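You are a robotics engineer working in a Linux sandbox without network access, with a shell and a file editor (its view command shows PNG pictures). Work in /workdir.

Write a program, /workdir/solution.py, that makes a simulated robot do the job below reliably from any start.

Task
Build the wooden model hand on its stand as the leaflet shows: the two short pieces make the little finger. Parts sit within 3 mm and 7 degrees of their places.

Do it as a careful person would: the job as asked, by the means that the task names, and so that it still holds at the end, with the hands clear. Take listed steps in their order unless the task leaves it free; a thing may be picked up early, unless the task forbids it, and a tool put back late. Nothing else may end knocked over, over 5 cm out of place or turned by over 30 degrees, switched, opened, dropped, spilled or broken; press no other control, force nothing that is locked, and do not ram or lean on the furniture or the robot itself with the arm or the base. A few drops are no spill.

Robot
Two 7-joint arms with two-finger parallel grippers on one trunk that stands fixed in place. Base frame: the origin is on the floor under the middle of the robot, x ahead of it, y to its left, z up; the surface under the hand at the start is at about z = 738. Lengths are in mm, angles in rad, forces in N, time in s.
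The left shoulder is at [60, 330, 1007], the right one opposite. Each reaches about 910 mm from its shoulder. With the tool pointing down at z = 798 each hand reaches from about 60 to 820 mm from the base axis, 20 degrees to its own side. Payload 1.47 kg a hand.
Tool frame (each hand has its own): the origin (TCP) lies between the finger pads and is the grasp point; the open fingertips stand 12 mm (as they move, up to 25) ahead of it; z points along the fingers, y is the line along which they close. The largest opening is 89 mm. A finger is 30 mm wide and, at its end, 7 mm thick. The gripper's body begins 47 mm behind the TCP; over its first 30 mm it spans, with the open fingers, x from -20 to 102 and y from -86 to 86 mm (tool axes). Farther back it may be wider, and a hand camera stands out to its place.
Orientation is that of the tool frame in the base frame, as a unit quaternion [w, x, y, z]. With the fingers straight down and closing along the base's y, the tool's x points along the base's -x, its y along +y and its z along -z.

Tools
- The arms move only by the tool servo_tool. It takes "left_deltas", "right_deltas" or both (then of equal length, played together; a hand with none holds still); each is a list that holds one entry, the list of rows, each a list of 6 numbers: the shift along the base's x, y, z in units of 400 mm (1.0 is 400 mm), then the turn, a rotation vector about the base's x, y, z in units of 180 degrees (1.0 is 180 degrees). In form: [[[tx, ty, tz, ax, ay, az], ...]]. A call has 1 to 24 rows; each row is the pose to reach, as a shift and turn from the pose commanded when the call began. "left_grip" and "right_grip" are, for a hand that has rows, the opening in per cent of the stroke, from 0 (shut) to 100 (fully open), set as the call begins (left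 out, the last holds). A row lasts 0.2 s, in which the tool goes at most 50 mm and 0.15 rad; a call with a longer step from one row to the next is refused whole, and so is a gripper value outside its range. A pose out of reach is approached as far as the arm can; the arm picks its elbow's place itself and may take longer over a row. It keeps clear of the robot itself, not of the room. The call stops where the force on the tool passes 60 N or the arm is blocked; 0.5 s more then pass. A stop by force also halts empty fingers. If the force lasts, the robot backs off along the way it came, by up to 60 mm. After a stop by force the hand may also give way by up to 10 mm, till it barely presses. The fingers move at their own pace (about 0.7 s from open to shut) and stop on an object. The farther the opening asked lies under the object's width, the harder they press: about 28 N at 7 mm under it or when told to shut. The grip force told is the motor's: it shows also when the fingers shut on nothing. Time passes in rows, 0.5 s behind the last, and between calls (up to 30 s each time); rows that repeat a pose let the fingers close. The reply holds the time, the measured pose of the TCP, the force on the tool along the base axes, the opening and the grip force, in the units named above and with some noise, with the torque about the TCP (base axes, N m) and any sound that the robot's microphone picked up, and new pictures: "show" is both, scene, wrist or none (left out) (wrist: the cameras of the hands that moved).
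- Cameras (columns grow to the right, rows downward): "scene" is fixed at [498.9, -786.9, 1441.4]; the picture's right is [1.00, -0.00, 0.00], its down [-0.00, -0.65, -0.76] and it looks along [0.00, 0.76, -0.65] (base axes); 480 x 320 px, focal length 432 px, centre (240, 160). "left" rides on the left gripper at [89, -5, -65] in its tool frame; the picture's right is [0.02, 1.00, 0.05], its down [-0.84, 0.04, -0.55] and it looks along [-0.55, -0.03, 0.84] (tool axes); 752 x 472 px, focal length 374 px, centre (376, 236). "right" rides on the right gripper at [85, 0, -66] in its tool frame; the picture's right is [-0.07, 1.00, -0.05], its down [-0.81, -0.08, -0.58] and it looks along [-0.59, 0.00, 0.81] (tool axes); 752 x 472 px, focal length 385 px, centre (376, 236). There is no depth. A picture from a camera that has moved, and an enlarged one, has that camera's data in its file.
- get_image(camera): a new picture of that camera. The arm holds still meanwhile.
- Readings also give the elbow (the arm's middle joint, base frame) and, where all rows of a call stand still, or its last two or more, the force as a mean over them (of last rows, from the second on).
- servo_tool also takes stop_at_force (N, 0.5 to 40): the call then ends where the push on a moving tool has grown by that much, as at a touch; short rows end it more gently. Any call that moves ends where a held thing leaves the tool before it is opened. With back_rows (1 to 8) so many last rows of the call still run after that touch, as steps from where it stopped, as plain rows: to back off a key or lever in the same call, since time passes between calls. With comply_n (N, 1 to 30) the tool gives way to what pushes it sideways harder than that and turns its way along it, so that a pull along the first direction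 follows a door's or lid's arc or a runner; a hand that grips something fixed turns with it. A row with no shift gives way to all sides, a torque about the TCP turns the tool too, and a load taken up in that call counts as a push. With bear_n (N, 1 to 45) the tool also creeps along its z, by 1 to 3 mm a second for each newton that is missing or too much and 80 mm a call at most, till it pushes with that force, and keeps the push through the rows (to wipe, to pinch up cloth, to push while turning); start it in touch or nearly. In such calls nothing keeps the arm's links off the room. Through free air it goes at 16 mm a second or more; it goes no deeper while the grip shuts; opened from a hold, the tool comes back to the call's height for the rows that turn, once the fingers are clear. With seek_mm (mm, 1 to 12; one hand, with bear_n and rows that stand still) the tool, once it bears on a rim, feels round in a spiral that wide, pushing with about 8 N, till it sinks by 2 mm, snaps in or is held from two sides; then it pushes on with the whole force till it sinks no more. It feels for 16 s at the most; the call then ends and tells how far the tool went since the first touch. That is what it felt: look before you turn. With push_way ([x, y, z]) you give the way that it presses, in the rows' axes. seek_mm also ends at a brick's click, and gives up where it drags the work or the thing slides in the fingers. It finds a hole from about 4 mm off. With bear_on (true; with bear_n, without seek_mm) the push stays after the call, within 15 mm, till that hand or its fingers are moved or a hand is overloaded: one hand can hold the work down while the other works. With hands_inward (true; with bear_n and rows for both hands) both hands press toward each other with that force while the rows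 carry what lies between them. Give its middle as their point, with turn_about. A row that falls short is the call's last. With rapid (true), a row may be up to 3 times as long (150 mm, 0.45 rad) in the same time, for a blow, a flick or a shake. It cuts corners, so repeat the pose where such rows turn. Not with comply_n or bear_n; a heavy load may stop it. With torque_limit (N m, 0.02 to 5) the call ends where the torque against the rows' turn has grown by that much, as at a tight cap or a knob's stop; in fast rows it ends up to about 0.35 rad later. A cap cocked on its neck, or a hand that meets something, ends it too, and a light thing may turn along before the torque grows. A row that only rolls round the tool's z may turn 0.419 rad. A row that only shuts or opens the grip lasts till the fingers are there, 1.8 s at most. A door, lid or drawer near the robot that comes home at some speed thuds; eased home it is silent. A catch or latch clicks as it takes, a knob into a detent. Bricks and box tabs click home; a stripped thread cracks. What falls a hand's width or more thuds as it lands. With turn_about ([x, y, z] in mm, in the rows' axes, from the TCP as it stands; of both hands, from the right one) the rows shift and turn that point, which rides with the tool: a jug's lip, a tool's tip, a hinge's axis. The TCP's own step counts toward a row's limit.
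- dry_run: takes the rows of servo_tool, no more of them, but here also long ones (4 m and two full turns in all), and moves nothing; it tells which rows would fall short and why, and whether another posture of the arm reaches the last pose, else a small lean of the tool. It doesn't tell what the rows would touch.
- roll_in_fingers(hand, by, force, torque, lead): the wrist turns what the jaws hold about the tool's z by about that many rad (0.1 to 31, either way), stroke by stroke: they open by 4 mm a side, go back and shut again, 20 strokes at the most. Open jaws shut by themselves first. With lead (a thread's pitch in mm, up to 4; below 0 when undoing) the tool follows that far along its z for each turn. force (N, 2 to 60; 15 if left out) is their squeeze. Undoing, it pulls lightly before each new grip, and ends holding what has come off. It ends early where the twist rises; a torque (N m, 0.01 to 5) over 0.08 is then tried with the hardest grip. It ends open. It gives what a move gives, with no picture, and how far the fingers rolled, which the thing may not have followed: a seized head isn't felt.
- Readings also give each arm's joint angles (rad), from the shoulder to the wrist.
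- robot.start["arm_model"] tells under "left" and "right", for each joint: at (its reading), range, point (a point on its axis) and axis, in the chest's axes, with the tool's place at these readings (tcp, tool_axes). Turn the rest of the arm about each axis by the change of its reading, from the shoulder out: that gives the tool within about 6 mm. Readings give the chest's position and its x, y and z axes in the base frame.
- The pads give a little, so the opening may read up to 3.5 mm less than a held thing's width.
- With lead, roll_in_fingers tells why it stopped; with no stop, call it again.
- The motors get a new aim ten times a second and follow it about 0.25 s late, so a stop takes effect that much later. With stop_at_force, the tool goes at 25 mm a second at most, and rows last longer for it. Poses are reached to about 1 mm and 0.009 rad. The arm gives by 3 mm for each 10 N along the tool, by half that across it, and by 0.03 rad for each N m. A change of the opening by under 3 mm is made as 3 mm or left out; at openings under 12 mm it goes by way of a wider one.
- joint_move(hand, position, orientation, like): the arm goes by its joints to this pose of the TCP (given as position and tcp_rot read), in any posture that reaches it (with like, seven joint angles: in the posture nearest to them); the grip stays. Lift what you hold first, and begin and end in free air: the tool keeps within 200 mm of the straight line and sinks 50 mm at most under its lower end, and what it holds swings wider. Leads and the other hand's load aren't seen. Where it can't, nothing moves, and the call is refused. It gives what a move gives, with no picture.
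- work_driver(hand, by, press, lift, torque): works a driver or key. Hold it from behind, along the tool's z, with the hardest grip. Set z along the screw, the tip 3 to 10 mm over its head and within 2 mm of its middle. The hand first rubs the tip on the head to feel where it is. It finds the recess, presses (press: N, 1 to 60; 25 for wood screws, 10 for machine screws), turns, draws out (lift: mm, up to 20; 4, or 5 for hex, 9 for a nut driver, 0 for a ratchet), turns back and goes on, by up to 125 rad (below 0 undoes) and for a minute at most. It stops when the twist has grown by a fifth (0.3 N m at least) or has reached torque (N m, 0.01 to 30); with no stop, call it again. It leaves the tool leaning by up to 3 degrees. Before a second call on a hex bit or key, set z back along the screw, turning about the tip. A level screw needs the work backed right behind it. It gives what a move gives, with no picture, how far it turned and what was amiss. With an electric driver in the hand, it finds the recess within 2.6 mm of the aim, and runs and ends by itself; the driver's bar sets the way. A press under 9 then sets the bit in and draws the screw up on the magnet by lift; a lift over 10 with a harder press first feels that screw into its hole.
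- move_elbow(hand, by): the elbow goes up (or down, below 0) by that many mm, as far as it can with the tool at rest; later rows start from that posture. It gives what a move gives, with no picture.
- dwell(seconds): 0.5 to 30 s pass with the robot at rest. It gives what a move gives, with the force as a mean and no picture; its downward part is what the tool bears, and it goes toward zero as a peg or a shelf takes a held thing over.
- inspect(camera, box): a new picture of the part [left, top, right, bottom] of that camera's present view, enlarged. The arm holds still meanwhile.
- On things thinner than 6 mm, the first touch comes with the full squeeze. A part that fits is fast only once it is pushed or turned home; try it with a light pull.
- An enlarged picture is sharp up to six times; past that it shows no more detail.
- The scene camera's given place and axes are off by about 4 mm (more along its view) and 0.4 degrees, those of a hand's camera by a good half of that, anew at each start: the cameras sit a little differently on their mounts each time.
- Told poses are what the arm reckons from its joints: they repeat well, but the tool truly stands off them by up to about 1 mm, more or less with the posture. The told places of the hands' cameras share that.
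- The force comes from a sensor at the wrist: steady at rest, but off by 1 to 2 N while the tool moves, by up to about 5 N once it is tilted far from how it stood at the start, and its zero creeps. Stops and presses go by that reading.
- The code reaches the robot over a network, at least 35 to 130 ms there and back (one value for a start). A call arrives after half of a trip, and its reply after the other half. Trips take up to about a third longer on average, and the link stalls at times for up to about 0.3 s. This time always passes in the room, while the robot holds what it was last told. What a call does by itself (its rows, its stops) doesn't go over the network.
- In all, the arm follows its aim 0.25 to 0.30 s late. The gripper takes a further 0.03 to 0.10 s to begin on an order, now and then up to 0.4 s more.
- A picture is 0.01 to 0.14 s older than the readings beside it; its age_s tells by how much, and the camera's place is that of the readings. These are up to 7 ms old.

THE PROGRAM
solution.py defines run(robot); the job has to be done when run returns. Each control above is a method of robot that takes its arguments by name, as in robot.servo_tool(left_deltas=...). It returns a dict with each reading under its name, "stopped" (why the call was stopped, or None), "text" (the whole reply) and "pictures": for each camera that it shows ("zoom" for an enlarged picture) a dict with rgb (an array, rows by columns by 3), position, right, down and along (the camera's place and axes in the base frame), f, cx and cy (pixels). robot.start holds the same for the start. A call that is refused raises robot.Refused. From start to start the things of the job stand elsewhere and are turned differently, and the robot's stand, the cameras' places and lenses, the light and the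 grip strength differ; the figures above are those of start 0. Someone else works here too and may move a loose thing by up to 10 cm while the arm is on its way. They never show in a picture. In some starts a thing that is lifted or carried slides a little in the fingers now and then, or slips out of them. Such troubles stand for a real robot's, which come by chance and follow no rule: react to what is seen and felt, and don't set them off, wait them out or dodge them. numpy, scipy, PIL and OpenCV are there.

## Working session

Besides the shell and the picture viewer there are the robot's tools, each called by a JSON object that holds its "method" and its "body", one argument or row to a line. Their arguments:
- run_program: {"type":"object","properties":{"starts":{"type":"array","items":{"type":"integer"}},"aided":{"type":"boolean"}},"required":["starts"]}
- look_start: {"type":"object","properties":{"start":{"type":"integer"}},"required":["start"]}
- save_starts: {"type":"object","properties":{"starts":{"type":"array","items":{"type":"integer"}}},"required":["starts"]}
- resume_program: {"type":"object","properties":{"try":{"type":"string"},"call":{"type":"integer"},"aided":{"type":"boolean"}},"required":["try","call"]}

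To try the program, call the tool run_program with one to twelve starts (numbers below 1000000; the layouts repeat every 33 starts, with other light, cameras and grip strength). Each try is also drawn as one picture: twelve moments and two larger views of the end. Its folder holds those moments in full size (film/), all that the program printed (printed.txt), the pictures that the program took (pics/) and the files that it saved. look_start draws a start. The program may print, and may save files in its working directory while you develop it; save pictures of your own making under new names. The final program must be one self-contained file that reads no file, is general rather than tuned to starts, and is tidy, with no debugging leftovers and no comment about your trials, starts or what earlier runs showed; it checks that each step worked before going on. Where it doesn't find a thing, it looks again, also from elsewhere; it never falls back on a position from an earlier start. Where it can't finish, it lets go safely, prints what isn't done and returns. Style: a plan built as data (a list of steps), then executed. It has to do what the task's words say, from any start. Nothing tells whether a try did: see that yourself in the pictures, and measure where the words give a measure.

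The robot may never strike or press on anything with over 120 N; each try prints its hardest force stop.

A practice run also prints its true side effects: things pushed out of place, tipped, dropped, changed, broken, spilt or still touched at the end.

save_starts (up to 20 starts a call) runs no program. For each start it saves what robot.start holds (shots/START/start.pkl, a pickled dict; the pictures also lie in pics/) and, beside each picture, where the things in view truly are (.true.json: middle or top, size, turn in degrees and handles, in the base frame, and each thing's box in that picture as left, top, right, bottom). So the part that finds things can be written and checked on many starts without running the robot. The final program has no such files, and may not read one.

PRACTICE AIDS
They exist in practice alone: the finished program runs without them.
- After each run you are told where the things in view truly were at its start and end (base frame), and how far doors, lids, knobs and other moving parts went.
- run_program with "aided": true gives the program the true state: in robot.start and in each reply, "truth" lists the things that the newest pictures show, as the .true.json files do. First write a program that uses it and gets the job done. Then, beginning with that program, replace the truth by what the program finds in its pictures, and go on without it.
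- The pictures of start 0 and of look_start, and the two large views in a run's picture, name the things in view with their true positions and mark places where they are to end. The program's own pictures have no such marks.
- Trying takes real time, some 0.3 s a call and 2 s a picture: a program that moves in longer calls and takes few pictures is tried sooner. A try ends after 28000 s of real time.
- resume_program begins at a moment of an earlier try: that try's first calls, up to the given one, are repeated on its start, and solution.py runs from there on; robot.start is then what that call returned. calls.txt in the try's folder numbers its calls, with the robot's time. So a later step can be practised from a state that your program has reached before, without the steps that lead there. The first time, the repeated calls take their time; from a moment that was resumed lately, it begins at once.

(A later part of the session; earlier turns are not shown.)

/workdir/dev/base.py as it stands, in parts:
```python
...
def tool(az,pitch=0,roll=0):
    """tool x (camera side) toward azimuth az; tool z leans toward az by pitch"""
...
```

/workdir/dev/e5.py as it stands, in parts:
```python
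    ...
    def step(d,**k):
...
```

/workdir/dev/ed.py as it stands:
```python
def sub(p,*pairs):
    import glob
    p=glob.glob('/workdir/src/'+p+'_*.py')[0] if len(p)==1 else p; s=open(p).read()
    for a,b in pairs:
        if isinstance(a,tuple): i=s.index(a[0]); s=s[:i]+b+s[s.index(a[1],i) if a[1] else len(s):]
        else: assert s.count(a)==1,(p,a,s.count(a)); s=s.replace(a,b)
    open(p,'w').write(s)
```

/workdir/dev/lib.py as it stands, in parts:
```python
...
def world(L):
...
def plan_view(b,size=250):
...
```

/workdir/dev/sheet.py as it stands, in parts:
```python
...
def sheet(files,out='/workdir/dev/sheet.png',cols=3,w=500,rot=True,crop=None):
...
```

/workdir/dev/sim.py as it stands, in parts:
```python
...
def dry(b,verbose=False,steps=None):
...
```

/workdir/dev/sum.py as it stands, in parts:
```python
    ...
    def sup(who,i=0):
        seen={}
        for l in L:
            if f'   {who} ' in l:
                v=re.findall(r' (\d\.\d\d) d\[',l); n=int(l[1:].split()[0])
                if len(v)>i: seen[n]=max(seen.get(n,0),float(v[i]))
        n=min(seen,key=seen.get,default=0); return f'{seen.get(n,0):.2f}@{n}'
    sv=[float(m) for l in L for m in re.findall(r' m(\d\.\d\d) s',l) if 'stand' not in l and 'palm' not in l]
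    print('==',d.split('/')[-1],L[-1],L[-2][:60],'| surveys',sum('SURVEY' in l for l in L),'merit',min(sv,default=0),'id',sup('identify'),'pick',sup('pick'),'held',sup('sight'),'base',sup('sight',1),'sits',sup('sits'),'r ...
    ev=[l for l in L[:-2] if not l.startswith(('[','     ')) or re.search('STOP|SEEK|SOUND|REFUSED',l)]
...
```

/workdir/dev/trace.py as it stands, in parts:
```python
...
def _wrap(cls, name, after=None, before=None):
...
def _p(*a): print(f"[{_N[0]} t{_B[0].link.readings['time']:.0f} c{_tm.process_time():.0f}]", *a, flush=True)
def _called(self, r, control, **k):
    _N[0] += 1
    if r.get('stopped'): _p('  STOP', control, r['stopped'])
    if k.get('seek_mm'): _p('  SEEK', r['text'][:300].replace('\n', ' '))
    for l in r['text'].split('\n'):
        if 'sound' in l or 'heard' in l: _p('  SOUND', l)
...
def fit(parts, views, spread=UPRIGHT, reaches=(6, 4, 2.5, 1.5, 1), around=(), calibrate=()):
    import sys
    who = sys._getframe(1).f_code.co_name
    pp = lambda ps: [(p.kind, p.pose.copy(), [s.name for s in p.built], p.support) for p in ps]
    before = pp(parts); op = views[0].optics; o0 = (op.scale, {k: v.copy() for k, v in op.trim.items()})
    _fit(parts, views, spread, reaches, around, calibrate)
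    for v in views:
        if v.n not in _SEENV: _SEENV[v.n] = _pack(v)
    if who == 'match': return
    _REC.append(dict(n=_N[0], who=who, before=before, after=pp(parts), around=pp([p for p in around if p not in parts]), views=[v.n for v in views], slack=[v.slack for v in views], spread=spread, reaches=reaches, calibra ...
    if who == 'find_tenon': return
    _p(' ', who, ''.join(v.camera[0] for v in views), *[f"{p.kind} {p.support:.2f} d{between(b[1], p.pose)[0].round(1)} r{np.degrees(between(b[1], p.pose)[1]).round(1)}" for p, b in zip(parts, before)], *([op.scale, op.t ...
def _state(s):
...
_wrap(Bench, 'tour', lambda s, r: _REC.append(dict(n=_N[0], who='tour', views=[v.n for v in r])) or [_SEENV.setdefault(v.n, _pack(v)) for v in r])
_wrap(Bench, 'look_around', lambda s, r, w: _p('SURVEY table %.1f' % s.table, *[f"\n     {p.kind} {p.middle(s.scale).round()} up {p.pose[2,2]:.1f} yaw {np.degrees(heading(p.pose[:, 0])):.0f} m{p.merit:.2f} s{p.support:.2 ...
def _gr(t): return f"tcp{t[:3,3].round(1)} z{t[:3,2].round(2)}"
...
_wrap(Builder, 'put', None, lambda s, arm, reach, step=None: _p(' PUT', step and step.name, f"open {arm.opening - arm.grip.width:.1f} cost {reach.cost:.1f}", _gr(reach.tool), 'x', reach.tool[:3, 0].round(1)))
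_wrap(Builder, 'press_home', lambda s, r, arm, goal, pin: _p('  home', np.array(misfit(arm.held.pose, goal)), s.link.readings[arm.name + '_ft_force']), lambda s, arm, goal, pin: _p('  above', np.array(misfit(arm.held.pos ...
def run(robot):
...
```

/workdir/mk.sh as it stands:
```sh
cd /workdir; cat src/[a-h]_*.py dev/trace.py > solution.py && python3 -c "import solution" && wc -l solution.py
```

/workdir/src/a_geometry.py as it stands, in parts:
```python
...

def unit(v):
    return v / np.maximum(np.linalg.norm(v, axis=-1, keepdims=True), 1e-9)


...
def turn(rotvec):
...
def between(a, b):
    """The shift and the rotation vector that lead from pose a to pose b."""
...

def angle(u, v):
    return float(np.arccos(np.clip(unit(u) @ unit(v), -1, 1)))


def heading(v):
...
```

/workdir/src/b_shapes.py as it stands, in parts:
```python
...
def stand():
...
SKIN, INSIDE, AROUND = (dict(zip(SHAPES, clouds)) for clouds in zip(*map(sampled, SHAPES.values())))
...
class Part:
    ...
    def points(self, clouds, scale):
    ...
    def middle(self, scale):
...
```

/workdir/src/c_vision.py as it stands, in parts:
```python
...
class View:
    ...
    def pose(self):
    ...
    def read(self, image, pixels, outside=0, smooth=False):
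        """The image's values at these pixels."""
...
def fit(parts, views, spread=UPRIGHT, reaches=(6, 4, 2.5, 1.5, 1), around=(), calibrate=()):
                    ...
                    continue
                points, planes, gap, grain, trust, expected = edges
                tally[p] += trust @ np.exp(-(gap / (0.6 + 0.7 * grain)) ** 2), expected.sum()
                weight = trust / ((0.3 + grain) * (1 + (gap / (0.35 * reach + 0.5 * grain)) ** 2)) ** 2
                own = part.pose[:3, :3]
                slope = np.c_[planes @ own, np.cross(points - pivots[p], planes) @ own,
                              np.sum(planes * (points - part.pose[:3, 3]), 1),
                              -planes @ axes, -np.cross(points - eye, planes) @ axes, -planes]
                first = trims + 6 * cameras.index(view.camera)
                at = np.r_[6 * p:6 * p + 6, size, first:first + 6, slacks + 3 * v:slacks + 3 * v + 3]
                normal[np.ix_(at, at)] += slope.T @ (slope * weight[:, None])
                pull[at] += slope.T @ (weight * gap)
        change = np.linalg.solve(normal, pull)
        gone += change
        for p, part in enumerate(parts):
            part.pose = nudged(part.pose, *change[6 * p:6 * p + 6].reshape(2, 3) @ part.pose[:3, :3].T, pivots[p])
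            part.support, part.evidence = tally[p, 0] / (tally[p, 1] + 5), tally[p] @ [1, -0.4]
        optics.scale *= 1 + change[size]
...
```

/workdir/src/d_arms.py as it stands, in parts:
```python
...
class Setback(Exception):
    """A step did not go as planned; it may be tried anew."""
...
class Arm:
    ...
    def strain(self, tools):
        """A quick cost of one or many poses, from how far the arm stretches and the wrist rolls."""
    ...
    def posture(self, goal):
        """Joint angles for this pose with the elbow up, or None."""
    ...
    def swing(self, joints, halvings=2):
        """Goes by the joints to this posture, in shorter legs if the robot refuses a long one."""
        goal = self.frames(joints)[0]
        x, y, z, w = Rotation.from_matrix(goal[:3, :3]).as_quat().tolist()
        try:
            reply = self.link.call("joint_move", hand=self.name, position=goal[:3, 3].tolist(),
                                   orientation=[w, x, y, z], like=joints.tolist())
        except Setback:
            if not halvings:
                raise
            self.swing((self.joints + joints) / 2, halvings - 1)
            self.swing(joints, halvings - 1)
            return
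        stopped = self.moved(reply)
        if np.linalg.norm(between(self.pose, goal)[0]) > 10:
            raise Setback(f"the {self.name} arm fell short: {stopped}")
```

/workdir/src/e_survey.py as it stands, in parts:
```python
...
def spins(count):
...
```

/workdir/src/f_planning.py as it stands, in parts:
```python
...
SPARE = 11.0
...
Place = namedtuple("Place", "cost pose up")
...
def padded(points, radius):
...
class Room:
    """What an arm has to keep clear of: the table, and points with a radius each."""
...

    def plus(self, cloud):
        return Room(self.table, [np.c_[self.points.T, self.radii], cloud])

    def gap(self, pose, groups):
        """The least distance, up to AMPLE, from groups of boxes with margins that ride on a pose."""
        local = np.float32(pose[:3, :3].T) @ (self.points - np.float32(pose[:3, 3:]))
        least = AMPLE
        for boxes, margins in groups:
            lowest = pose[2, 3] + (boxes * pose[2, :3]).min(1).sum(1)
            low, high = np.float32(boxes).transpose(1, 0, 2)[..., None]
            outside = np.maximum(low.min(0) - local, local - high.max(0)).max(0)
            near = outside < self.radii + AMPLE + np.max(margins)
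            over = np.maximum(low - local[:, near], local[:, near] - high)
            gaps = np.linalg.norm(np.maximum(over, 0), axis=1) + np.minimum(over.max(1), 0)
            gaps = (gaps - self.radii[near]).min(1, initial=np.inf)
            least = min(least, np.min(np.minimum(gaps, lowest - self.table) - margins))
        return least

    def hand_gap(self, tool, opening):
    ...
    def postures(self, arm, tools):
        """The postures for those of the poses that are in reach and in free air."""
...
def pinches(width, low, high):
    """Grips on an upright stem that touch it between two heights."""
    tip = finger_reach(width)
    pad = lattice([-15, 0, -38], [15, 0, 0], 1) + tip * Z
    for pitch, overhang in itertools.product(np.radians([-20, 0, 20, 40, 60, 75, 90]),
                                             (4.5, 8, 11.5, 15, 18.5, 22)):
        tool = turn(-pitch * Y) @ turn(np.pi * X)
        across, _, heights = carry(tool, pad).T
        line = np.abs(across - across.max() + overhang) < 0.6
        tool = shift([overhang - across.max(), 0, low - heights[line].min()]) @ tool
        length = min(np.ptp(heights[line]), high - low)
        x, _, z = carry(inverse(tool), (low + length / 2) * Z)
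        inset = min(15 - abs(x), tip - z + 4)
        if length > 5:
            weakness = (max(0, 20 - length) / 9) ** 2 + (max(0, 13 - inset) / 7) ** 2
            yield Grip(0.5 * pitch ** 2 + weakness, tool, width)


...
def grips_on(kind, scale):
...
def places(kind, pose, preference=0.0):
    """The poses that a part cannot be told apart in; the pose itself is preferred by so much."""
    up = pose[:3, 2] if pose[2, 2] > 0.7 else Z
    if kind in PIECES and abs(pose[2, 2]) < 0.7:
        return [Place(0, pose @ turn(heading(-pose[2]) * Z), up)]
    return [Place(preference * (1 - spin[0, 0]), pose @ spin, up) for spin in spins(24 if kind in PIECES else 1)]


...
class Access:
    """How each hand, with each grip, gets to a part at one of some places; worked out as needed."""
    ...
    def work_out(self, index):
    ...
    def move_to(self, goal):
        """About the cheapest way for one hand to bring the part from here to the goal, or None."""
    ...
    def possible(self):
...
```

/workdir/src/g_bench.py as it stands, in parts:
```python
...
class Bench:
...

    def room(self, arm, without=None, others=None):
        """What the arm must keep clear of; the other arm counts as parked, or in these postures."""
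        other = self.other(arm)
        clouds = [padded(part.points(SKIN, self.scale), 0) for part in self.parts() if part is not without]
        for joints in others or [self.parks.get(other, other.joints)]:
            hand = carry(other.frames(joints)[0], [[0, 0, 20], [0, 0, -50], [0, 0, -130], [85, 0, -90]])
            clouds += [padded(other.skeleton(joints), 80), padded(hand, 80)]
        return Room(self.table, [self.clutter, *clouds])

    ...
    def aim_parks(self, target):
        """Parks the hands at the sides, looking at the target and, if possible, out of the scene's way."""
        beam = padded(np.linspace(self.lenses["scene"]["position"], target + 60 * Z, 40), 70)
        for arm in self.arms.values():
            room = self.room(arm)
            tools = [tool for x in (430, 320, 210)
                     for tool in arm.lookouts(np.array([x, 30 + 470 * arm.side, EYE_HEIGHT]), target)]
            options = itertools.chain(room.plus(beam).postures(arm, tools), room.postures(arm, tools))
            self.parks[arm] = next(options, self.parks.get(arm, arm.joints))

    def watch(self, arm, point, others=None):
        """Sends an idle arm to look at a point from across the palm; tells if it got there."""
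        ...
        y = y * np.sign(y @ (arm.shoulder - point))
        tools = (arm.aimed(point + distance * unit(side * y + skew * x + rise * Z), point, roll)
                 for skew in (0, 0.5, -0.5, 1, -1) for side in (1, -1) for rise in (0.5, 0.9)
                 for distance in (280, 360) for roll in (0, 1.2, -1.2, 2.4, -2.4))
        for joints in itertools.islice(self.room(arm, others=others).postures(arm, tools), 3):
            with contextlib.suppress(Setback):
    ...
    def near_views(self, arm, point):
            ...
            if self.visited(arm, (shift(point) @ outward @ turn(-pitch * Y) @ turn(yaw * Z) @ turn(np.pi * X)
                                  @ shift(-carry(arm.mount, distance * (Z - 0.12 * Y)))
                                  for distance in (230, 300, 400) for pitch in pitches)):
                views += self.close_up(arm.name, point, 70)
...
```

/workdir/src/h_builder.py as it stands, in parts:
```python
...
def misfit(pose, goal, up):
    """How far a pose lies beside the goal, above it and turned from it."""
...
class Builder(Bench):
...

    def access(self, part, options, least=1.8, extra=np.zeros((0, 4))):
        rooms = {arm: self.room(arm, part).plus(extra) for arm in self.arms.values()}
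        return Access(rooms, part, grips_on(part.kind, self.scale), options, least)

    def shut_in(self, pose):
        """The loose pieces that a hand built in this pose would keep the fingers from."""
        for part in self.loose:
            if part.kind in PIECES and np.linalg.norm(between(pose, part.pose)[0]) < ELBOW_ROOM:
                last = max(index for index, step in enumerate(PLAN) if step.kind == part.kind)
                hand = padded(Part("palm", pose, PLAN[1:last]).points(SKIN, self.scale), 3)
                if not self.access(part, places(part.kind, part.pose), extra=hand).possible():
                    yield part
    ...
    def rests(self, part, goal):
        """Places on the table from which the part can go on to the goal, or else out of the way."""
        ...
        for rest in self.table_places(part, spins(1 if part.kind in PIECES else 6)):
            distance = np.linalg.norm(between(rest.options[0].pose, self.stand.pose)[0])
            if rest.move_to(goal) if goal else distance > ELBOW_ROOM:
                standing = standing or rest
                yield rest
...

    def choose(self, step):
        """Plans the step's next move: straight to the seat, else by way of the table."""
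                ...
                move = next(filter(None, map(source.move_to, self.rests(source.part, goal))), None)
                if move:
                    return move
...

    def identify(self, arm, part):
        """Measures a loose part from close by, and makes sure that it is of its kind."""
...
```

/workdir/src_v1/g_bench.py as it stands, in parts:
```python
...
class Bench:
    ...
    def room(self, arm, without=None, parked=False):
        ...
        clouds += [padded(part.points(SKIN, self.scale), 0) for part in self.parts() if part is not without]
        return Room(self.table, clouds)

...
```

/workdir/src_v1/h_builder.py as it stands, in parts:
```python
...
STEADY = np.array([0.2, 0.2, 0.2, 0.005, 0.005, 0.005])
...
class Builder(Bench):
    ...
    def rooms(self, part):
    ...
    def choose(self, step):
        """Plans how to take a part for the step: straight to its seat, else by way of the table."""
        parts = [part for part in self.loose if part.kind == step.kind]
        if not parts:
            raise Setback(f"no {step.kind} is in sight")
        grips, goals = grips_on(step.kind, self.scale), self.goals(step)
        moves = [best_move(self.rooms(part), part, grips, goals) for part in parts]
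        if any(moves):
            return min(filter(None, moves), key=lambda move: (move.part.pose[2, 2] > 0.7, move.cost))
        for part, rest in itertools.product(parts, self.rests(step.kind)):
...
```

```bash
cd /workdir && tail -7 /tmp/a.txt; cat > /tmp/t.py <<'EOF'
__name__='x'; exec(open('/workdir/dev/sim.py').read())
rows=[]
for L in (3,12):
    b=world(L); dry(b); p=[p for p in b.loose if not p.upright][0]; print(L,b.scale,p.middle(b.scale)-b.table*Z,p.pose[:3,2])
    src=b.access(p,places(p.kind,p.pose)); pl=src.options[0]
    for i,(a,g) in enumerate(src.holds):
        T=pl.pose@g.tool; low=Room(b.table,[np.zeros((1,4))]).hand_gap(T,g.width+SPARE)
        if low>0:
            src.work_out(i); print(a.name,g.tool[:3,3],round(np.degrees(np.arccos(-g.tool[2,2]))),'table %.1f gap %.1f strain %.1f'%(low,src.rooms[a].hand_gap(T,g.width+SPARE),a.strain(T)),a.posture(T),src.costs[i].round(1))
    im=cv2.imread(glob.glob(f'shots/{L}/pics/*scene.png')[0]); rows.append(np.hstack([plan_view(b),cv2.resize(im,(600,400))]))
cv2.imwrite('dev/sheet.png',np.vstack(rows))
EOF
python3 /tmp/t.py
```

```text
3 FAIL 16s j25 r20p/7.3 l20/0.2 l20/0.5 l20/1.2 r20/1.9 l20/6.2 l20/0.2 r0/1.1
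9 ok   16s j28 l0/2.1 l40/0.8 l0/0.7 l20/1.6 l20/2.3 l0/1.8 l20/0.7 l0/0.9 l0/0.9 l90_/3.9
13 ok   28s j38 r20/1.0 l20/0.1 l40/0.5 r40/1.7 r20/1.7 r60/4.2 l40/0.4 r40/1.6 r40/1.6 r40/3.1
14 ok   26s j33 r20/0.7 r20/0.1 r0/0.5 r0/1.0 r40/2.1 r0/1.5 r0/0.5 r0/0.8 r0/0.6 r0/0.8
15 ok   36s j37 r20/0.7 r40/0.6 l40/0.5 r0/1.2 r60/4.3 r20/3.3 l20/0.5 r0/1.3 r0/1.2 r0/1.4
16 ok   29s j40 r60/2.8 r20/0.2 l40/0.6 r40/1.9 r40/4.7 l20/5.9 r40/0.3 r40/1.8 l60/2.7 l60/4.8
17 ok   17s j31 r0/0.8 r20/0.2 r20/0.8 l20/2.0 l20/2.4 r0/2.0 r20/0.3 l20/1.5 l20/1.5 r0/1.4
ring finger's tip: no grip on the long tip is in reach
3 0.9677418759219741 [635.   336.42   7.58] [-0.44  0.88 -0.18]
left [-23.53   0.    28.39] 75 table 0.9 gap 0.9 strain 0.6 [-0.23  0.57  0.12  1.93  0.66  0.6   1.35] inf
left [-23.53   0.    23.16] 75 table 1.8 gap -0.9 strain 0.6 [-0.22  0.57  0.12  1.93  0.66  0.6   1.36] inf
right [-23.53   0.    28.39] 75 table 0.9 gap 0.9 strain inf None inf
right [-23.53   0.    23.16] 75 table 1.8 gap -0.9 strain inf None inf
ring finger's tip: no grip on the long tip is in reach
12 0.9579667703176413 [621.02  77.21   8.54] [ 0.98  0.18 -0.06]
left [-24.65   0.    26.04] 60 table 3.8 gap -33.9 strain inf None inf
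left [-23.53   0.    28.21] 75 table 3.3 gap -37.1 strain 1.2 [0.34 1.01 0.03 1.06 0.15 1.36 0.49] inf
left [-20.5    0.    32.87] 90 table 2.7 gap -31.0 strain 0.2 [0.4  0.8  0.01 1.46 0.04 0.94 0.56] inf
left [-24.65   0.    20.87] 60 table 4.1 gap -33.9 strain inf None inf
left [-21.15   0.    26.93] 60 table 0.2 gap -33.9 strain inf None inf
left [-23.53   0.    23.03] 75 table 3.6 gap -36.8 strain 1.1 [0.35 0.98 0.03 1.1  0.15 1.34 0.49] inf
left [-20.5   0.   27.7] 90 table 3.1 gap -31.0 strain 0.1 [0.4  0.78 0.01 1.48 0.04 0.93 0.57] inf
left [-24.65   0.    35.45] 60 table 3.2 gap -35.6 strain inf None inf
left [-23.53   0.    37.61] 75 table 2.7 gap -36.0 strain 1.5 [0.33 1.05 0.03 0.98 0.14 1.39 0.49] inf
left [-20.5    0.    42.28] 90 table 2.1 gap -36.7 strain 0.3 [0.39 0.83 0.01 1.41 0.03 0.96 0.56] inf
right [-24.65   0.    26.04] 60 table 3.8 gap -33.9 strain inf None inf
right [-23.53   0.    28.21] 75 table 3.3 gap -37.1 strain inf None inf
right [-20.5    0.    32.87] 90 table 2.7 gap -31.0 strain inf None inf
right [-24.65   0.    20.87] 60 table 4.1 gap -33.9 strain inf None inf
right [-21.15   0.    26.93] 60 table 0.2 gap -33.9 strain inf None inf
right [-23.53   0.    23.03] 75 table 3.6 gap -36.8 strain inf None inf
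right [-20.5   0.   27.7] 90 table 3.1 gap -31.0 strain 2.0 [0.61 1.16 0.01 0.79 0.02 1.24 0.43] inf
right [-24.65   0.    35.45] 60 table 3.2 gap -35.6 strain inf None inf
right [-23.53   0.    37.61] 75 table 2.7 gap -36.0 strain inf None inf
right [-20.5    0.    42.28] 90 table 2.1 gap -36.7 strain inf None inf
```

View /workdir/dev/sheet.png

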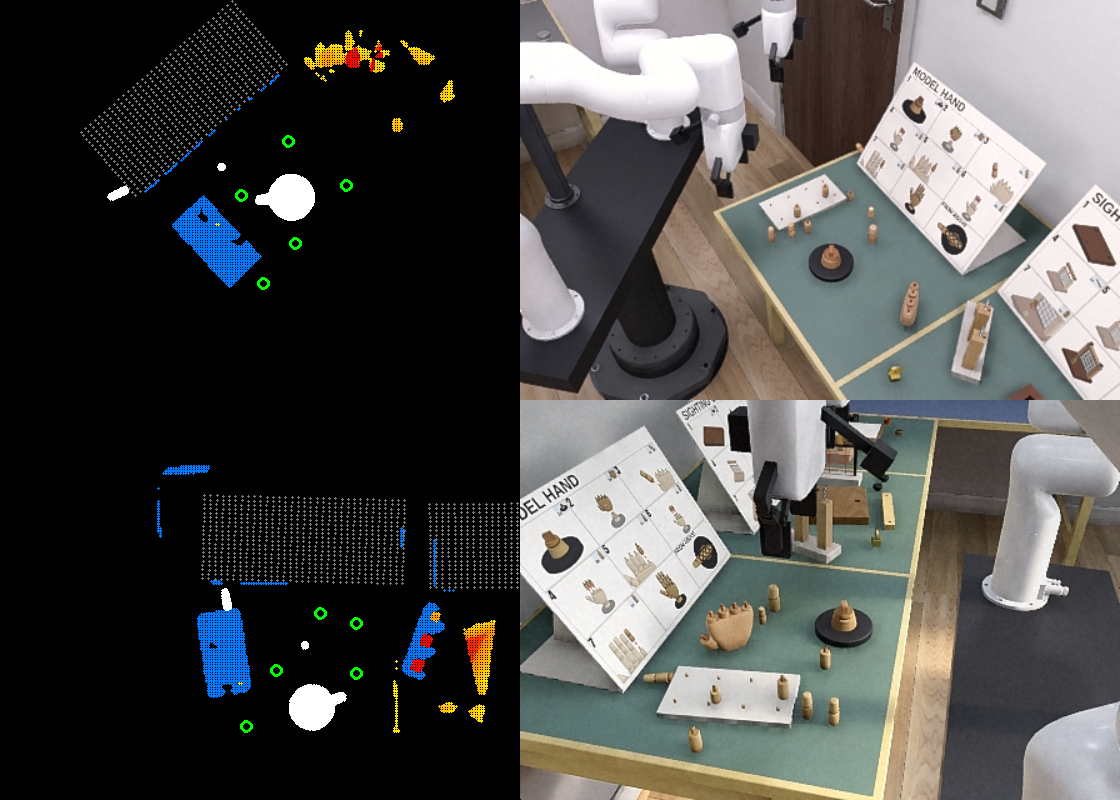

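```bash
cd /workdir && pkill -f sim.py; tail -3 /tmp/a.txt; cat > /tmp/e.py <<'EOF'
import sys; sys.path.insert(0,'/workdir/dev')
from ed import sub
sub('f',
('''    for pitch, overhang in itertools.product(np.radians([-20, 0, 20, 40, 60, 75, 90]),
                                             (4.5, 8, 11.5, 15, 18.5, 22)):
''','''    usual = itertools.product(np.radians([-20, 0, 20, 40, 60, 75, 90]), (4.5, 8, 11.5, 15, 18.5, 22))
    awkward = itertools.product(np.radians([-110, -90, -75, -60, -40, 110]), (4.5,))
    for pitch, overhang in (*usual, *awkward):
'''),
('''        return [Place(0, pose @ turn(heading(-pose[2]) * Z), up)]
''','''        return [Place(0, pose @ turn(heading(pose[2]) * Z) @ spin, up) for spin in spins(2)]
'''))
sub('h',
(('    def choose(','    def identify('),'''    def onward(self, parts, step):
        """The best move for one of these parts: to the step's seat, else to a handier place; or None."""
        goal, moves = self.goal(parts[0], step), []
        sources = [self.access(part, places(part.kind, part.pose)) for part in parts]
        for source in sources:
            moves += filter(None, [source.move_to(goal)])
            if not self.plain(source.part) or source is sources[-1]:
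                if moves:
                    return min(moves, key=lambda move: move.cost)
                for other in filter(Access.possible, sources):
                    for move in filter(None, map(other.move_to, self.rests(other.part, goal))):
                        return move
        return None

    def choose(self, step):
        """Plans the step's next move; a piece that is in the way is set aside first."""
        parts = sorted((part for part in self.loose if part.kind == step.kind), key=self.plain)
        if not parts:
            raise Setback(f"no {step.kind} is in sight")
        move = self.onward(parts, step)
        if move:
            in_the_way = () if self.hand else self.shut_in(move.give.place.pose)
        else:
            in_the_way = [other for other in self.loose if any(0 < distance(other.pose, part.pose) < 80 for part in parts)]
        asides = (self.access(part, places(part.kind, part.pose)).move_to(rest)
                  for part in in_the_way for rest in itertools.islice(self.rests(part, None), 2))
        move = next(filter(None, asides), move)
        if not move:
            raise Setback(f"no grip on the {step.kind} is in reach")
        return move

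'''))
sub('h',
(('    def onward(','    def choose('),'''    def onward(self, parts, step):
        """The best move for one of these parts: to the step's seat, else to a handier place; or None."""
        goal = self.goal(parts[0], step)
        sources = list(filter(Access.possible, map(self.source, parts)))
        moves = list(filter(None, (source.move_to(goal) for source in sources)))
        detours = (source.move_to(rest) for source in sources for rest in self.rests(source.part, goal))
        return min(moves, key=lambda move: move.cost) if moves else first(detours)

'''),
(('        parts = sorted((part for part in self.loose','        if move:'),'''        parts = [part for part in self.loose if part.kind == step.kind]
        if not parts:
            raise Setback(f"no {step.kind} is in sight")
        awkward = [part for part in parts if not part.upright or part.pose[2, 3] > self.table + 40]
        groups = (awkward, [part for part in parts if part not in awkward])
        move = first(self.onward(group, step) for group in groups if group)
'''),
('''        asides = (self.access(part, places(part.kind, part.pose)).move_to(rest)
                  for part in in_the_way for rest in itertools.islice(self.rests(part, None), 2))
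        move = next(filter(None, asides), move)
''','''        move = first(source.move_to(rest) for source in map(self.source, in_the_way)
                     for rest in self.rests(source.part, None)) or move
'''),
('''    def access(self, part, options, least=1.8, extra=np.zeros((0, 4))):
        rooms = {arm: self.room(arm, part).plus(extra) for arm in self.arms.values()}
        return Access(rooms, part, grips_on(part.kind, self.scale), options, least)
''','''    def access(self, part, options, least, *clouds):
        rooms = {arm: self.room(arm, part, clouds=clouds) for arm in self.arms.values()}
        return Access(rooms, part, grips_on(part.kind, self.scale), options, least)

    def source(self, part, *clouds):
        return self.access(part, places(part.kind, part.pose), 1.5, *clouds)
'''),
('self.access(part, places(part.kind, part.pose), extra=hand).possible()','self.source(part, hand).possible()'),
('np.linalg.norm(between(pose, part.pose)[0]) < ELBOW','distance(pose, part.pose) < ELBOW'),
('''            distance = np.linalg.norm(between(rest.options[0].pose, self.stand.pose)[0])
            if rest.move_to(goal) if goal else distance > ELBOW_ROOM:
''','''            if rest.move_to(goal) if goal else distance(rest.options[0].pose, self.stand.pose) > ELBOW_ROOM:
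'''))
sub('a',('def angle(u','''def distance(a, b):
    return float(np.linalg.norm(b[:3, 3] - a[:3, 3]))


def angle(u'''),('def unit(v)','''def first(candidates):
    """The first candidate that is not empty, or None."""
    return next(filter(None, candidates), None)


def unit(v)'''))
sub('c',('first = trims','trim = trims'),('first:first + 6','trim:trim + 6'))
sub('d',('np.linalg.norm(between(self.pose, goal)[0]) > 10','distance(self.pose, goal) > 10'))
sub('f',(('    def plus(','    def gap('),''))
sub('g',('without=None, others=None):','without=None, others=None, clouds=()):'),
('''        clouds = [padded(part.points(SKIN''','''        clouds = [self.clutter, *clouds]
        clouds += [padded(part.points(SKIN'''),
('Room(self.table, [self.clutter, *clouds])','Room(self.table, clouds)'),
('''            room = self.room(arm)
            tools = [tool''','''            tools = [tool'''),
('itertools.chain(room.plus(beam).postures(arm, tools), room.postures(arm, tools))','''(joints for clouds in ([beam], [])
                       for joints in self.room(arm, clouds=clouds).postures(arm, tools))'''),
('point + distance * unit','point + length * unit'),('for distance in (280','for length in (280'),('arm.mount, distance *','arm.mount, length *'),('for distance in (230','for length in (230'))
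EOF
python3 /tmp/e.py; python3 dev/mkworlds.py 3 9 12; (timeout 400 python3 dev/sim.py 12 3 9 19 20 21 22 23 24 > /tmp/a.txt 2>&1 &) ; timeout 300 python3 dev/sim.py -v 18; sleep 60; cat /tmp/a.txt
```

```text
17 ok   17s j31 r0/0.8 r20/0.2 r20/0.8 l20/2.0 l20/2.4 r0/2.0 r20/0.3 l20/1.5 l20/1.5 r0/1.4
18 ok   73s j28 r20/3.9 r20/0.1 r0/0.9 r0/1.3 r0/1.3 r0/2.5 l40/0.8 r0/1.2 r0/1.3 r20/2.6
19 ok   18s j29 r40p/8.4 l40/0.3 r40/0.6 r0/1.6 r20/2.7 r0/2.7 r20/0.4 r20/2.1 r0/2.2 r0/2.9
3 11 7524 7 0.97 | 9 11 4155 7 1.03 | 12 11 10868 7 0.96 | palm right [ 625.5  -291.46  790.17] [ 0.34 -0.04 -0.94] grip [18.01 -0.   55.14] [-0.34  0.   -0.94] [2.74 1.08 0.13] [ 0.33  0.1  -0.94] 30.6
thumb right [667.35 -73.94 780.54] [ 0.3   0.16 -0.94] grip [-4.13  0.   45.54] [ 0.34 -0.   -0.94] [0.06 0.02 0.05] [-0.25 -0.08 -0.97] 56.1
long joint right [ 387.   -125.    772.13] [ 0. -0. -1.] grip [ 0.    0.   37.13] [ 0. -0. -1.] [0.   0.03 0.89] [ 0.  0. -1.] 56.4
long joint right [313.99  88.13 772.13] [ 0. -0. -1.] grip [-3.5   0.   37.13] [ 0. -0. -1.] [0.05 0.03 1.2 ] [ 0.  0. -1.] 57.7
long joint right [322.48 -14.43 772.13] [ 0. -0. -1.] grip [-3.5   0.   37.13] [ 0. -0. -1.] [0.05 0.03 1.22] [ 0.  0. -1.] 58.5
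short joint right [494.1  -19.96 769.04] [ 0. -0. -1.] grip [-3.5   0.   34.04] [ 0. -0. -1.] [0.85 0.03 1.61] [ 0.  0. -1.] 59.3
long tip left [545.94 223.73 777.81] [ 0.43 -0.48 -0.77] grip [-9.06  0.   42.81] [ 0.64 -0.   -0.77] [0.24 0.11 0.47] [-0.14 -0.63 -0.77] 60.0
long tip right [362.48 -85.43 777.87] [ 0. -0. -1.] grip [-3.5   0.   42.87] [ 0. -0. -1.] [0.05 0.03 1.14] [ 0.  0. -1.] 61.8
long tip right [274.58  45.8  777.87] [ 0. -0. -1.] grip [-3.5   0.   42.87] [ 0. -0. -1.] [0.05 0.03 1.19] [ 0.  0. -1.] 63.1
short tip right [ 458.99 -253.4   770.62] [-0.12  0.32 -0.94] grip [-11.14   0.    35.62] [ 0.34 -0.   -0.94] [0.41 0.76 1.4 ] [ 0.33  0.1  -0.94] 74.2
18 ok   75s j28 r20/3.9 r20/0.1 r0/0.9 r0/1.3 r0/1.3 r0/2.5 l40/0.8 r0/1.2 r0/1.3 r20/2.6
12 ok   16s j37 r0/0.7 r0/0.4 r0/0.4 r0/0.9 l0/1.3 r0/2.7 l110_/4.4 r0/0.7 r0/0.8 r0/1.1
3 ok   25s j36 r20p/7.3 l40/0.4 l20/0.5 l20/1.2 r20/1.9 l20/6.2 l75_/3.5 r0/1.1 r0/1.2 r40/2.7
9 ok   34s j34 l60/2.2 l40/0.7 l0/0.3 l20/1.2 l20/2.7 l0/1.4 l0/0.3 l20/1.1 l20/2.4 l60_/4.0>REST l0/0.8
19 ok   17s j29 r60p/8.6 r40/0.4 r40/0.6 r0/1.6 r20/2.7 r0/2.7 r20/0.4 r20/2.1 r0/2.2 r0/2.9
20 ok   32s j35 l0/2.2 l40/0.3 r40/0.6 l0/1.3 l40/2.3 l20/4.3 r40/0.6 l0/1.2 l0/1.2 l0/1.6
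```

```bash
cd /workdir && cat /tmp/a.txt | tail -4; cat > /tmp/e.py <<'EOF'
import sys; sys.path.insert(0,'/workdir/dev')
from ed import sub
sub('/workdir/dev/trace.py',
("    who = sys._getframe(1).f_code.co_name\n","    if not views: return _p('  NO VIEWS')\n    who = sys._getframe(1).f_code.co_name\n    if who == 'fitted': who = 'sight' if reaches[0] == 7 else 'sits'\n"),
("    if who == 'find_tenon': return\n","    if who == 'find_tenon' or who == 'identify' and reaches[0] < 8 and parts[0].support < .6: return\n    if who == 'sight' and spread[0] is not STEADY: who = 'slid'\n    if who == 'slid' and parts[0].support < .55: return\n"),
("{p.support:.2f} d{","{p.support:.2f} e{p.evidence:.0f} d{"),
("*([op.scale, op.trim] if calibrate == ['scene'] else [])","*([round(op.scale, 3), op.trim['scene'] * [1, 1, 1, 1e3, 1e3, 1e3]] if calibrate == ['scene'] else [])"),
("_wrap(Bench, 'look_around', lambda s, r, w:","_wrap(Bench, 'watch', lambda s, r, arm, *a: _p('  watch', arm.name, r, arm.pose[:3, 3].round()))\n_wrap(Bench, 'find_loose', lambda s, r, sv, w:"),
("lambda s, r, arm, goal, pin: _p('  home', np.array(misfit(arm.held.pose, goal))","lambda s, r, arm, goal, up, pin: _p('  home', np.array(misfit(arm.held.pose, goal, up))"),
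("lambda s, arm, goal, pin: _p('  above', np.array(misfit(arm.held.pose, goal))","lambda s, arm, goal, up, pin: _p('  above', np.array(misfit(arm.held.pose, goal, up))"),
("if r.get('stopped'): _p('  STOP', control, r['stopped'])","if r.get('stopped'): _p('  STOP', control, k.get('stop_at_force'), r['stopped'])"),
("r['text'][:300].replace('\\n', ' ')","[l for l in r['text'].split('\\n') if ':' not in l[:25]]"))
sub('/workdir/dev/sum.py',(r"r' (\d\.\d\d) d\['",r"r' (\d\.\d\d) e-?\d+ d\['"),
("'rests',sum('PUT None' in l for l in L)","'rests',sum('PUT None' in l for l in L),'watch',sum(' watch ' in l for l in L)"))
EOF
python3 /tmp/e.py; sh mk.sh
```

```text
3 ok   25s j36 r20p/7.3 l40/0.4 l20/0.5 l20/1.2 r20/1.9 l20/6.2 l75_/3.5 r0/1.1 r0/1.2 r40/2.7
9 ok   34s j34 l60/2.2 l40/0.7 l0/0.3 l20/1.2 l20/2.7 l0/1.4 l0/0.3 l20/1.1 l20/2.4 l60_/4.0>REST l0/0.8
19 ok   17s j29 r60p/8.6 r40/0.4 r40/0.6 r0/1.6 r20/2.7 r0/2.7 r20/0.4 r20/2.1 r0/2.2 r0/2.9
20 ok   32s j35 l0/2.2 l40/0.3 r40/0.6 l0/1.3 l40/2.3 l20/4.3 r40/0.6 l0/1.2 l0/1.2 l0/1.6
1923 solution.py
```

{"method": "run_program", "body": {
  "starts": [1,3,12,6,7,8]
}}

```text
start 1: the program ran to its end; ended at 747 s after 547 calls; force stops 0; side effects: none; picture: runs/017_start1/film.png
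truly, at the start (base frame, mm): wrist stand middle [583.0, -74.0, 769.0], turned 137.0 degrees; wooden palm middle [808.0, -209.0, 786.0], turned -64.0 degrees; long finger joint middle [641.0, -185.0, 761.0], turned -13.0 degrees; long fingertip middle [612.0, 256.0, 762.0], turned -70.0 degrees; long finger joint middle [446.0, -55.0, 761.0], turned 114.0 degrees; long fingertip middle [647.0, 87.0, 762.0], turned 178.0 degrees; long finger joint middle [455.0, 181.0, 761.0], turned 26.0 degrees; long fingertip middle [738.0, -139.0, 762.0], turned -29.0 degrees; short finger joint middle [526.0, -2.0, 754.0], turned 14.0 degrees; short fingertip middle [487.0, 204.0, 755.0], turned -9.0 degrees; thick thumb middle [739.0, 9.0, 765.0], turned -178.0 degrees; peg board middle [527.0, 101.0, 746.0], turned -54.0 degrees; grooved post middle [772.0, -322.0, 818.0], turned -82.0 degrees
truly, at the end (base frame, mm): wrist stand middle [583.0, -74.0, 769.0], turned 137.0 degrees; wooden palm middle [578.0, -69.0, 835.0], turned -44.0 degrees; long finger joint middle [575.0, -66.0, 898.0], turned -71.0 degrees; long fingertip middle [559.0, -50.0, 931.0], turned -99.0 degrees; long finger joint middle [558.0, -50.0, 893.0], turned 115.0 degrees; long fingertip middle [575.0, -66.0, 936.0], turned 164.0 degrees; long finger joint middle [592.0, -82.0, 894.0], turned -18.0 degrees; long fingertip middle [592.0, -82.0, 932.0], turned -88.0 degrees; short finger joint middle [608.0, -99.0, 881.0], turned -74.0 degrees; short fingertip middle [487.0, 204.0, 755.0], turned -9.0 degrees; thick thumb middle [532.0, -24.0, 847.0], turned -173.0 degrees; door lever middle [697.0, 703.0, 1016.0], turned to -0.0 degrees (shut 0.0, open 40.0); grooved post middle [772.0, -322.0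, 818.0], turned -82.0 degrees
truly, parts that move: door lever turns from 0 (shut) to 40 (open) degrees: -0 at the start, -0 to -0 on the way, -0 at the end

start 3: the program ran to its end; ended at 786 s after 582 calls; force stops 0; side effects: none; picture: runs/017_start3/film.png
truly, at the start (base frame, mm): wrist stand middle [626.0, -78.0, 767.0], turned 95.0 degrees; wooden palm middle [816.0, -179.0, 782.0], turned -96.0 degrees; long finger joint middle [574.0, 128.0, 771.0], turned 175.0 degrees; long fingertip middle [639.0, 335.0, 744.0], turned 42.0 degrees; long finger joint middle [552.0, 10.0, 759.0], turned 167.0 degrees; long fingertip middle [471.0, -34.0, 760.0], turned -100.0 degrees; long finger joint middle [517.0, 46.0, 771.0], turned -50.0 degrees; long fingertip middle [517.0, -12.0, 760.0], turned 1.0 degrees; short finger joint middle [638.0, 139.0, 754.0], turned -15.0 degrees; short fingertip middle [699.0, 88.0, 754.0], turned 124.0 degrees; thick thumb middle [712.0, 12.0, 764.0], turned 29.0 degrees; peg board middle [520.0, 102.0, 746.0], turned -46.0 degrees
truly, at the end (base frame, mm): wrist stand middle [626.0, -78.0, 767.0], turned 95.0 degrees; wooden palm middle [626.0, -71.0, 827.0], turned -85.0 degrees; long finger joint middle [625.0, -68.0, 884.0], turned 109.0 degrees; long fingertip middle [639.0, 335.0, 744.0], turned 42.0 degrees; long finger joint middle [624.0, -47.0, 879.0], turned 172.0 degrees; long fingertip middle [624.0, -47.0, 914.0], turned -109.0 degrees; long finger joint middle [628.0, -89.0, 880.0], turned -180.0 degrees; long fingertip middle [626.0, -68.0, 918.0], turned -128.0 degrees; short finger joint middle [630.0, -110.0, 868.0], turned -130.0 degrees; short fingertip middle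 [699.0, 88.0, 754.0], turned 124.0 degrees; thick thumb middle [620.0, -14.0, 837.0], turned 18.0 degrees; door lever middle [649.0, 734.0, 1017.0], turned to -0.0 degrees (shut 0.0, open 40.0)
truly, parts that move: door lever turns from 0 (shut) to 40 (open) degrees: -0 at the start, -0 to -0 on the way, -0 at the end; light switch rocker turns from -7 (shut) to 7 (open) degrees: 7 at the start, 7 to 7 on the way, 7 at the end

start 12: the program ran to its end; ended at 28 s after 37 calls; force stops 0; side effects: none; picture: runs/017_start12/film.png
truly, at the start (base frame, mm): wrist stand middle [361.0, -129.0, 768.0], turned -70.0 degrees; wooden palm middle [545.0, -34.0, 783.0], turned -133.0 degrees; long finger joint middle [502.0, 188.0, 760.0], turned 111.0 degrees; long fingertip middle [620.0, 77.0, 745.0], turned -71.0 degrees; long finger joint middle [411.0, 71.0, 772.0], turned 162.0 degrees; long fingertip middle [368.0, 90.0, 761.0], turned 119.0 degrees; long finger joint middle [369.0, -24.0, 760.0], turned -32.0 degrees; long fingertip middle [327.0, 91.0, 761.0], turned 72.0 degrees; short finger joint middle [506.0, 106.0, 766.0], turned -59.0 degrees; short fingertip middle [511.0, -112.0, 755.0], turned 139.0 degrees; thick thumb middle [504.0, -159.0, 765.0], turned 136.0 degrees; grooved post middle [463.0, -382.0, 820.0], turned -110.0 degrees; grooved post middle [521.0, -403.0, 820.0], turned -110.0 degrees; peg board middle [492.0, 83.0, 747.0], turned -81.0 degrees; post holder middle [521.0, -403.0, 748.0], turned -110.0 degrees; peep sight middle [360.0, -457.0, 758.0], turned -70.0 degrees
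truly, at the end (base frame, mm): wrist stand middle [361.0, -129.0, 768.0], turned -70.0 degrees; wooden palm middle [545.0, -34.0, 783.0], turned -133.0 degrees; long finger joint middle [502.0, 188.0, 760.0], turned 111.0 degrees; long fingertip middle [620.0, 77.0, 745.0], turned -71.0 degrees; long finger joint middle [411.0, 71.0, 772.0], turned 162.0 degrees; long fingertip middle [368.0, 90.0, 761.0], turned 119.0 degrees; long finger joint middle [369.0, -24.0, 760.0], turned -32.0 degrees; long fingertip middle [327.0, 91.0, 761.0], turned 72.0 degrees; short finger joint middle [506.0, 106.0, 766.0], turned -59.0 degrees; short fingertip middle [511.0, -112.0, 755.0], turned 139.0 degrees; thick thumb middle [504.0, -159.0, 765.0], turned 136.0 degrees; grooved post middle [463.0, -382.0, 820.0], turned -110.0 degrees; grooved post middle [521.0, -403.0, 820.0], turned -110.0 degrees; post holder middle [521.0, -403.0, 748.0], turned -110.0 degrees; peep sight middle [360.0, -457.0, 758.0], turned -70.0 degrees; sight stem middle [579.0, -424.0, 769.0], turned -110.0 degrees

start 6: the program ran to its end; ended at 448 s after 358 calls; force stops 0; side effects: none; picture: runs/017_start6/film.png
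truly, at the start (base frame, mm): wrist stand middle [613.0, 169.0, 781.0], turned -23.0 degrees; wooden palm middle [755.0, -26.0, 797.0], turned 89.0 degrees; long finger joint middle [757.0, 183.0, 773.0], turned -163.0 degrees; long fingertip middle [474.0, 115.0, 774.0], turned -109.0 degrees; long finger joint middle [631.0, 326.0, 773.0], turned -109.0 degrees; long fingertip middle [424.0, 173.0, 774.0], turned -21.0 degrees; long finger joint middle [724.0, 143.0, 773.0], turned -99.0 degrees; long fingertip middle [761.0, 238.0, 774.0], turned 47.0 degrees; short finger joint middle [367.0, 144.0, 767.0], turned 27.0 degrees; short fingertip middle [470.0, 370.0, 768.0], turned 101.0 degrees; thick thumb middle [792.0, 129.0, 778.0], turned 84.0 degrees; peg board middle [495.0, 275.0, 759.0], turned -51.0 degrees
truly, at the end (base frame, mm): wrist stand middle [613.0, 169.0, 781.0], turned -23.0 degrees; wooden palm middle [607.0, 172.0, 843.0], turned -23.0 degrees; long finger joint middle [604.0, 173.0, 902.0], turned -171.0 degrees; long fingertip middle [584.0, 182.0, 933.0], turned -101.0 degrees; long finger joint middle [583.0, 182.0, 897.0], turned -132.0 degrees; long fingertip middle [604.0, 173.0, 938.0], turned -13.0 degrees; long finger joint middle [624.0, 165.0, 898.0], turned -106.0 degrees; long fingertip middle [624.0, 165.0, 934.0], turned 24.0 degrees; short finger joint middle [644.0, 156.0, 886.0], turned 34.0 degrees; short fingertip middle [644.0, 157.0, 910.0], turned 78.0 degrees; thick thumb middle [552.0, 195.0, 854.0], turned -171.0 degrees; peg board middle [495.0, 275.0, 759.0], turned -51.0 degrees; light switch rocker middle [779.0, 624.0, 1202.0], turned to 7.0 degrees (shut -7.0, open 7.0); leaflet middle [792.0,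 413.0, 886.0], turned -25.0 degrees; door lever middle [463.0, 890.0, 1030.0], turned to -0.0 degrees (shut 0.0, open 40.0)
truly, parts that move: door lever turns from 0 (shut) to 40 (open) degrees: -0 at the start, -0 to -0 on the way, -0 at the end; light switch rocker turns from -7 (shut) to 7 (open) degrees: 7 at the start, 7 to 7 on the way, 7 at the end

start 7: the program ran to its end; ended at 603 s after 450 calls; force stops 1, the hardest at 166 N; side effects: none; picture: runs/017_start7/film.png
truly, at the start (base frame, mm): wrist stand middle [624.0, 70.0, 768.0], turned -33.0 degrees; wooden palm middle [842.0, 26.0, 783.0], turned -50.0 degrees; long finger joint middle [487.0, -44.0, 761.0], turned 115.0 degrees; long fingertip middle [478.0, 36.0, 762.0], turned 167.0 degrees; long finger joint middle [463.0, 170.0, 772.0], turned 98.0 degrees; long fingertip middle [584.0, -26.0, 762.0], turned 20.0 degrees; long finger joint middle [648.0, -28.0, 761.0], turned 34.0 degrees; long fingertip middle [722.0, 102.0, 762.0], turned -125.0 degrees; short finger joint middle [526.0, -91.0, 755.0], turned -5.0 degrees; short fingertip middle [541.0, 270.0, 756.0], turned 176.0 degrees; thick thumb middle [769.0, -183.0, 765.0], turned -19.0 degrees; peg board middle [418.0, 131.0, 747.0], turned -29.0 degrees; leaflet middle [783.0, 265.0, 862.0], turned -34.0 degrees; peep sight middle [868.0, -287.0, 759.0], turned 35.0 degrees; grooved post middle [904.0, -193.0, 821.0], turned -8.0 degrees
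truly, at the end (base frame, mm): wrist stand middle [624.0, 70.0, 768.0], turned -33.0 degrees; wooden palm middle [618.0, 74.0, 827.0], turned -32.0 degrees; long finger joint middle [598.0, 87.0, 878.0], turned 128.0 degrees; long fingertip middle [616.0, 75.0, 917.0], turned 165.0 degrees; long finger joint middle [616.0, 75.0, 883.0], turned 68.0 degrees; long fingertip middle [598.0, 86.0, 912.0], turned 18.0 degrees; long finger joint middle [633.0, 64.0, 879.0], turned 16.0 degrees; long fingertip middle [634.0, 64.0, 913.0], turned -127.0 degrees; short finger joint middle [650.0, 53.0, 868.0], turned 9.0 degrees; short fingertip middle [650.0, 53.0, 890.0], turned 144.0 degrees; thick thumb middle [571.0, 104.0, 837.0], turned -20.0 degrees; door lever middle [461.0, 784.0, 1019.0], turned to -0.0 degrees (shut 0.0, open 40.0)
truly, parts that move: door lever turns from 0 (shut) to 40 (open) degrees: -0 at the start, -0 to -0 on the way, -0 at the end

start 8: the program ran to its end; ended at 480 s after 363 calls; force stops 0; side effects: none; picture: runs/017_start8/film.png
truly, at the start (base frame, mm): wrist stand middle [660.0, -107.0, 774.0], turned -62.0 degrees; wooden palm middle [756.0, -295.0, 790.0], turned 5.0 degrees; long finger joint middle [506.0, -30.0, 767.0], turned 146.0 degrees; long fingertip middle [538.0, -108.0, 768.0], turned -131.0 degrees; long finger joint middle [440.0, -141.0, 767.0], turned -160.0 degrees; long fingertip middle [600.0, -180.0, 768.0], turned 32.0 degrees; long finger joint middle [514.0, 69.0, 778.0], turned -161.0 degrees; long fingertip middle [520.0, 140.0, 768.0], turned 106.0 degrees; short finger joint middle [578.0, 175.0, 762.0], turned 87.0 degrees; short fingertip middle [552.0,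 -289.0, 762.0], turned 166.0 degrees; thick thumb middle [607.0, -234.0, 771.0], turned 155.0 degrees; peg board middle [448.0, 22.0, 754.0], turned -46.0 degrees; peep sight middle [700.0, -444.0, 766.0], turned 22.0 degrees; grooved post middle [796.0, -406.0, 828.0], turned -35.0 degrees; leaflet middle [809.0, 134.0, 876.0], turned -54.0 degrees; grooved post middle [832.0, -355.0, 828.0], turned -35.0 degrees
truly, at the end (base frame, mm): wrist stand middle [660.0, -107.0, 774.0], turned -62.0 degrees; wooden palm middle [663.0, -113.0, 833.0], turned 117.0 degrees; long finger joint middle [674.0, -134.0, 884.0], turned -170.0 degrees; long fingertip middle [655.0, -97.0, 918.0], turned -58.0 degrees; long finger joint middle [665.0, -116.0, 888.0], turned -74.0 degrees; long fingertip middle [665.0, -116.0, 922.0], turned 179.0 degrees; long finger joint middle [655.0, -97.0, 885.0], turned -90.0 degrees; long fingertip middle [674.0, -134.0, 918.0], turned 133.0 degrees; short finger joint middle [646.0, -79.0, 873.0], turned 40.0 degrees; short fingertip middle [646.0, -79.0, 895.0], turned -77.0 degrees; thick thumb middle [689.0, -163.0, 843.0], turned 110.0 degrees; door lever middle [664.0, 654.0, 1026.0], turned to -0.0 degrees (shut 0.0, open 40.0); peep sight middle [700.0, -444.0, 766.0], turned 22.0 degrees; grooved post middle [796.0, -406.0, 828.0], turned -35.0 degrees
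truly, parts that move: door turns from 0 (shut) to 100 (open) degrees: 0 at the start, 0 to 0 on the way, 0 at the end; door lever turns from 0 (shut) to 40 (open) degrees: -0 at the start, -0 to -0 on the way, -0 at the end
```

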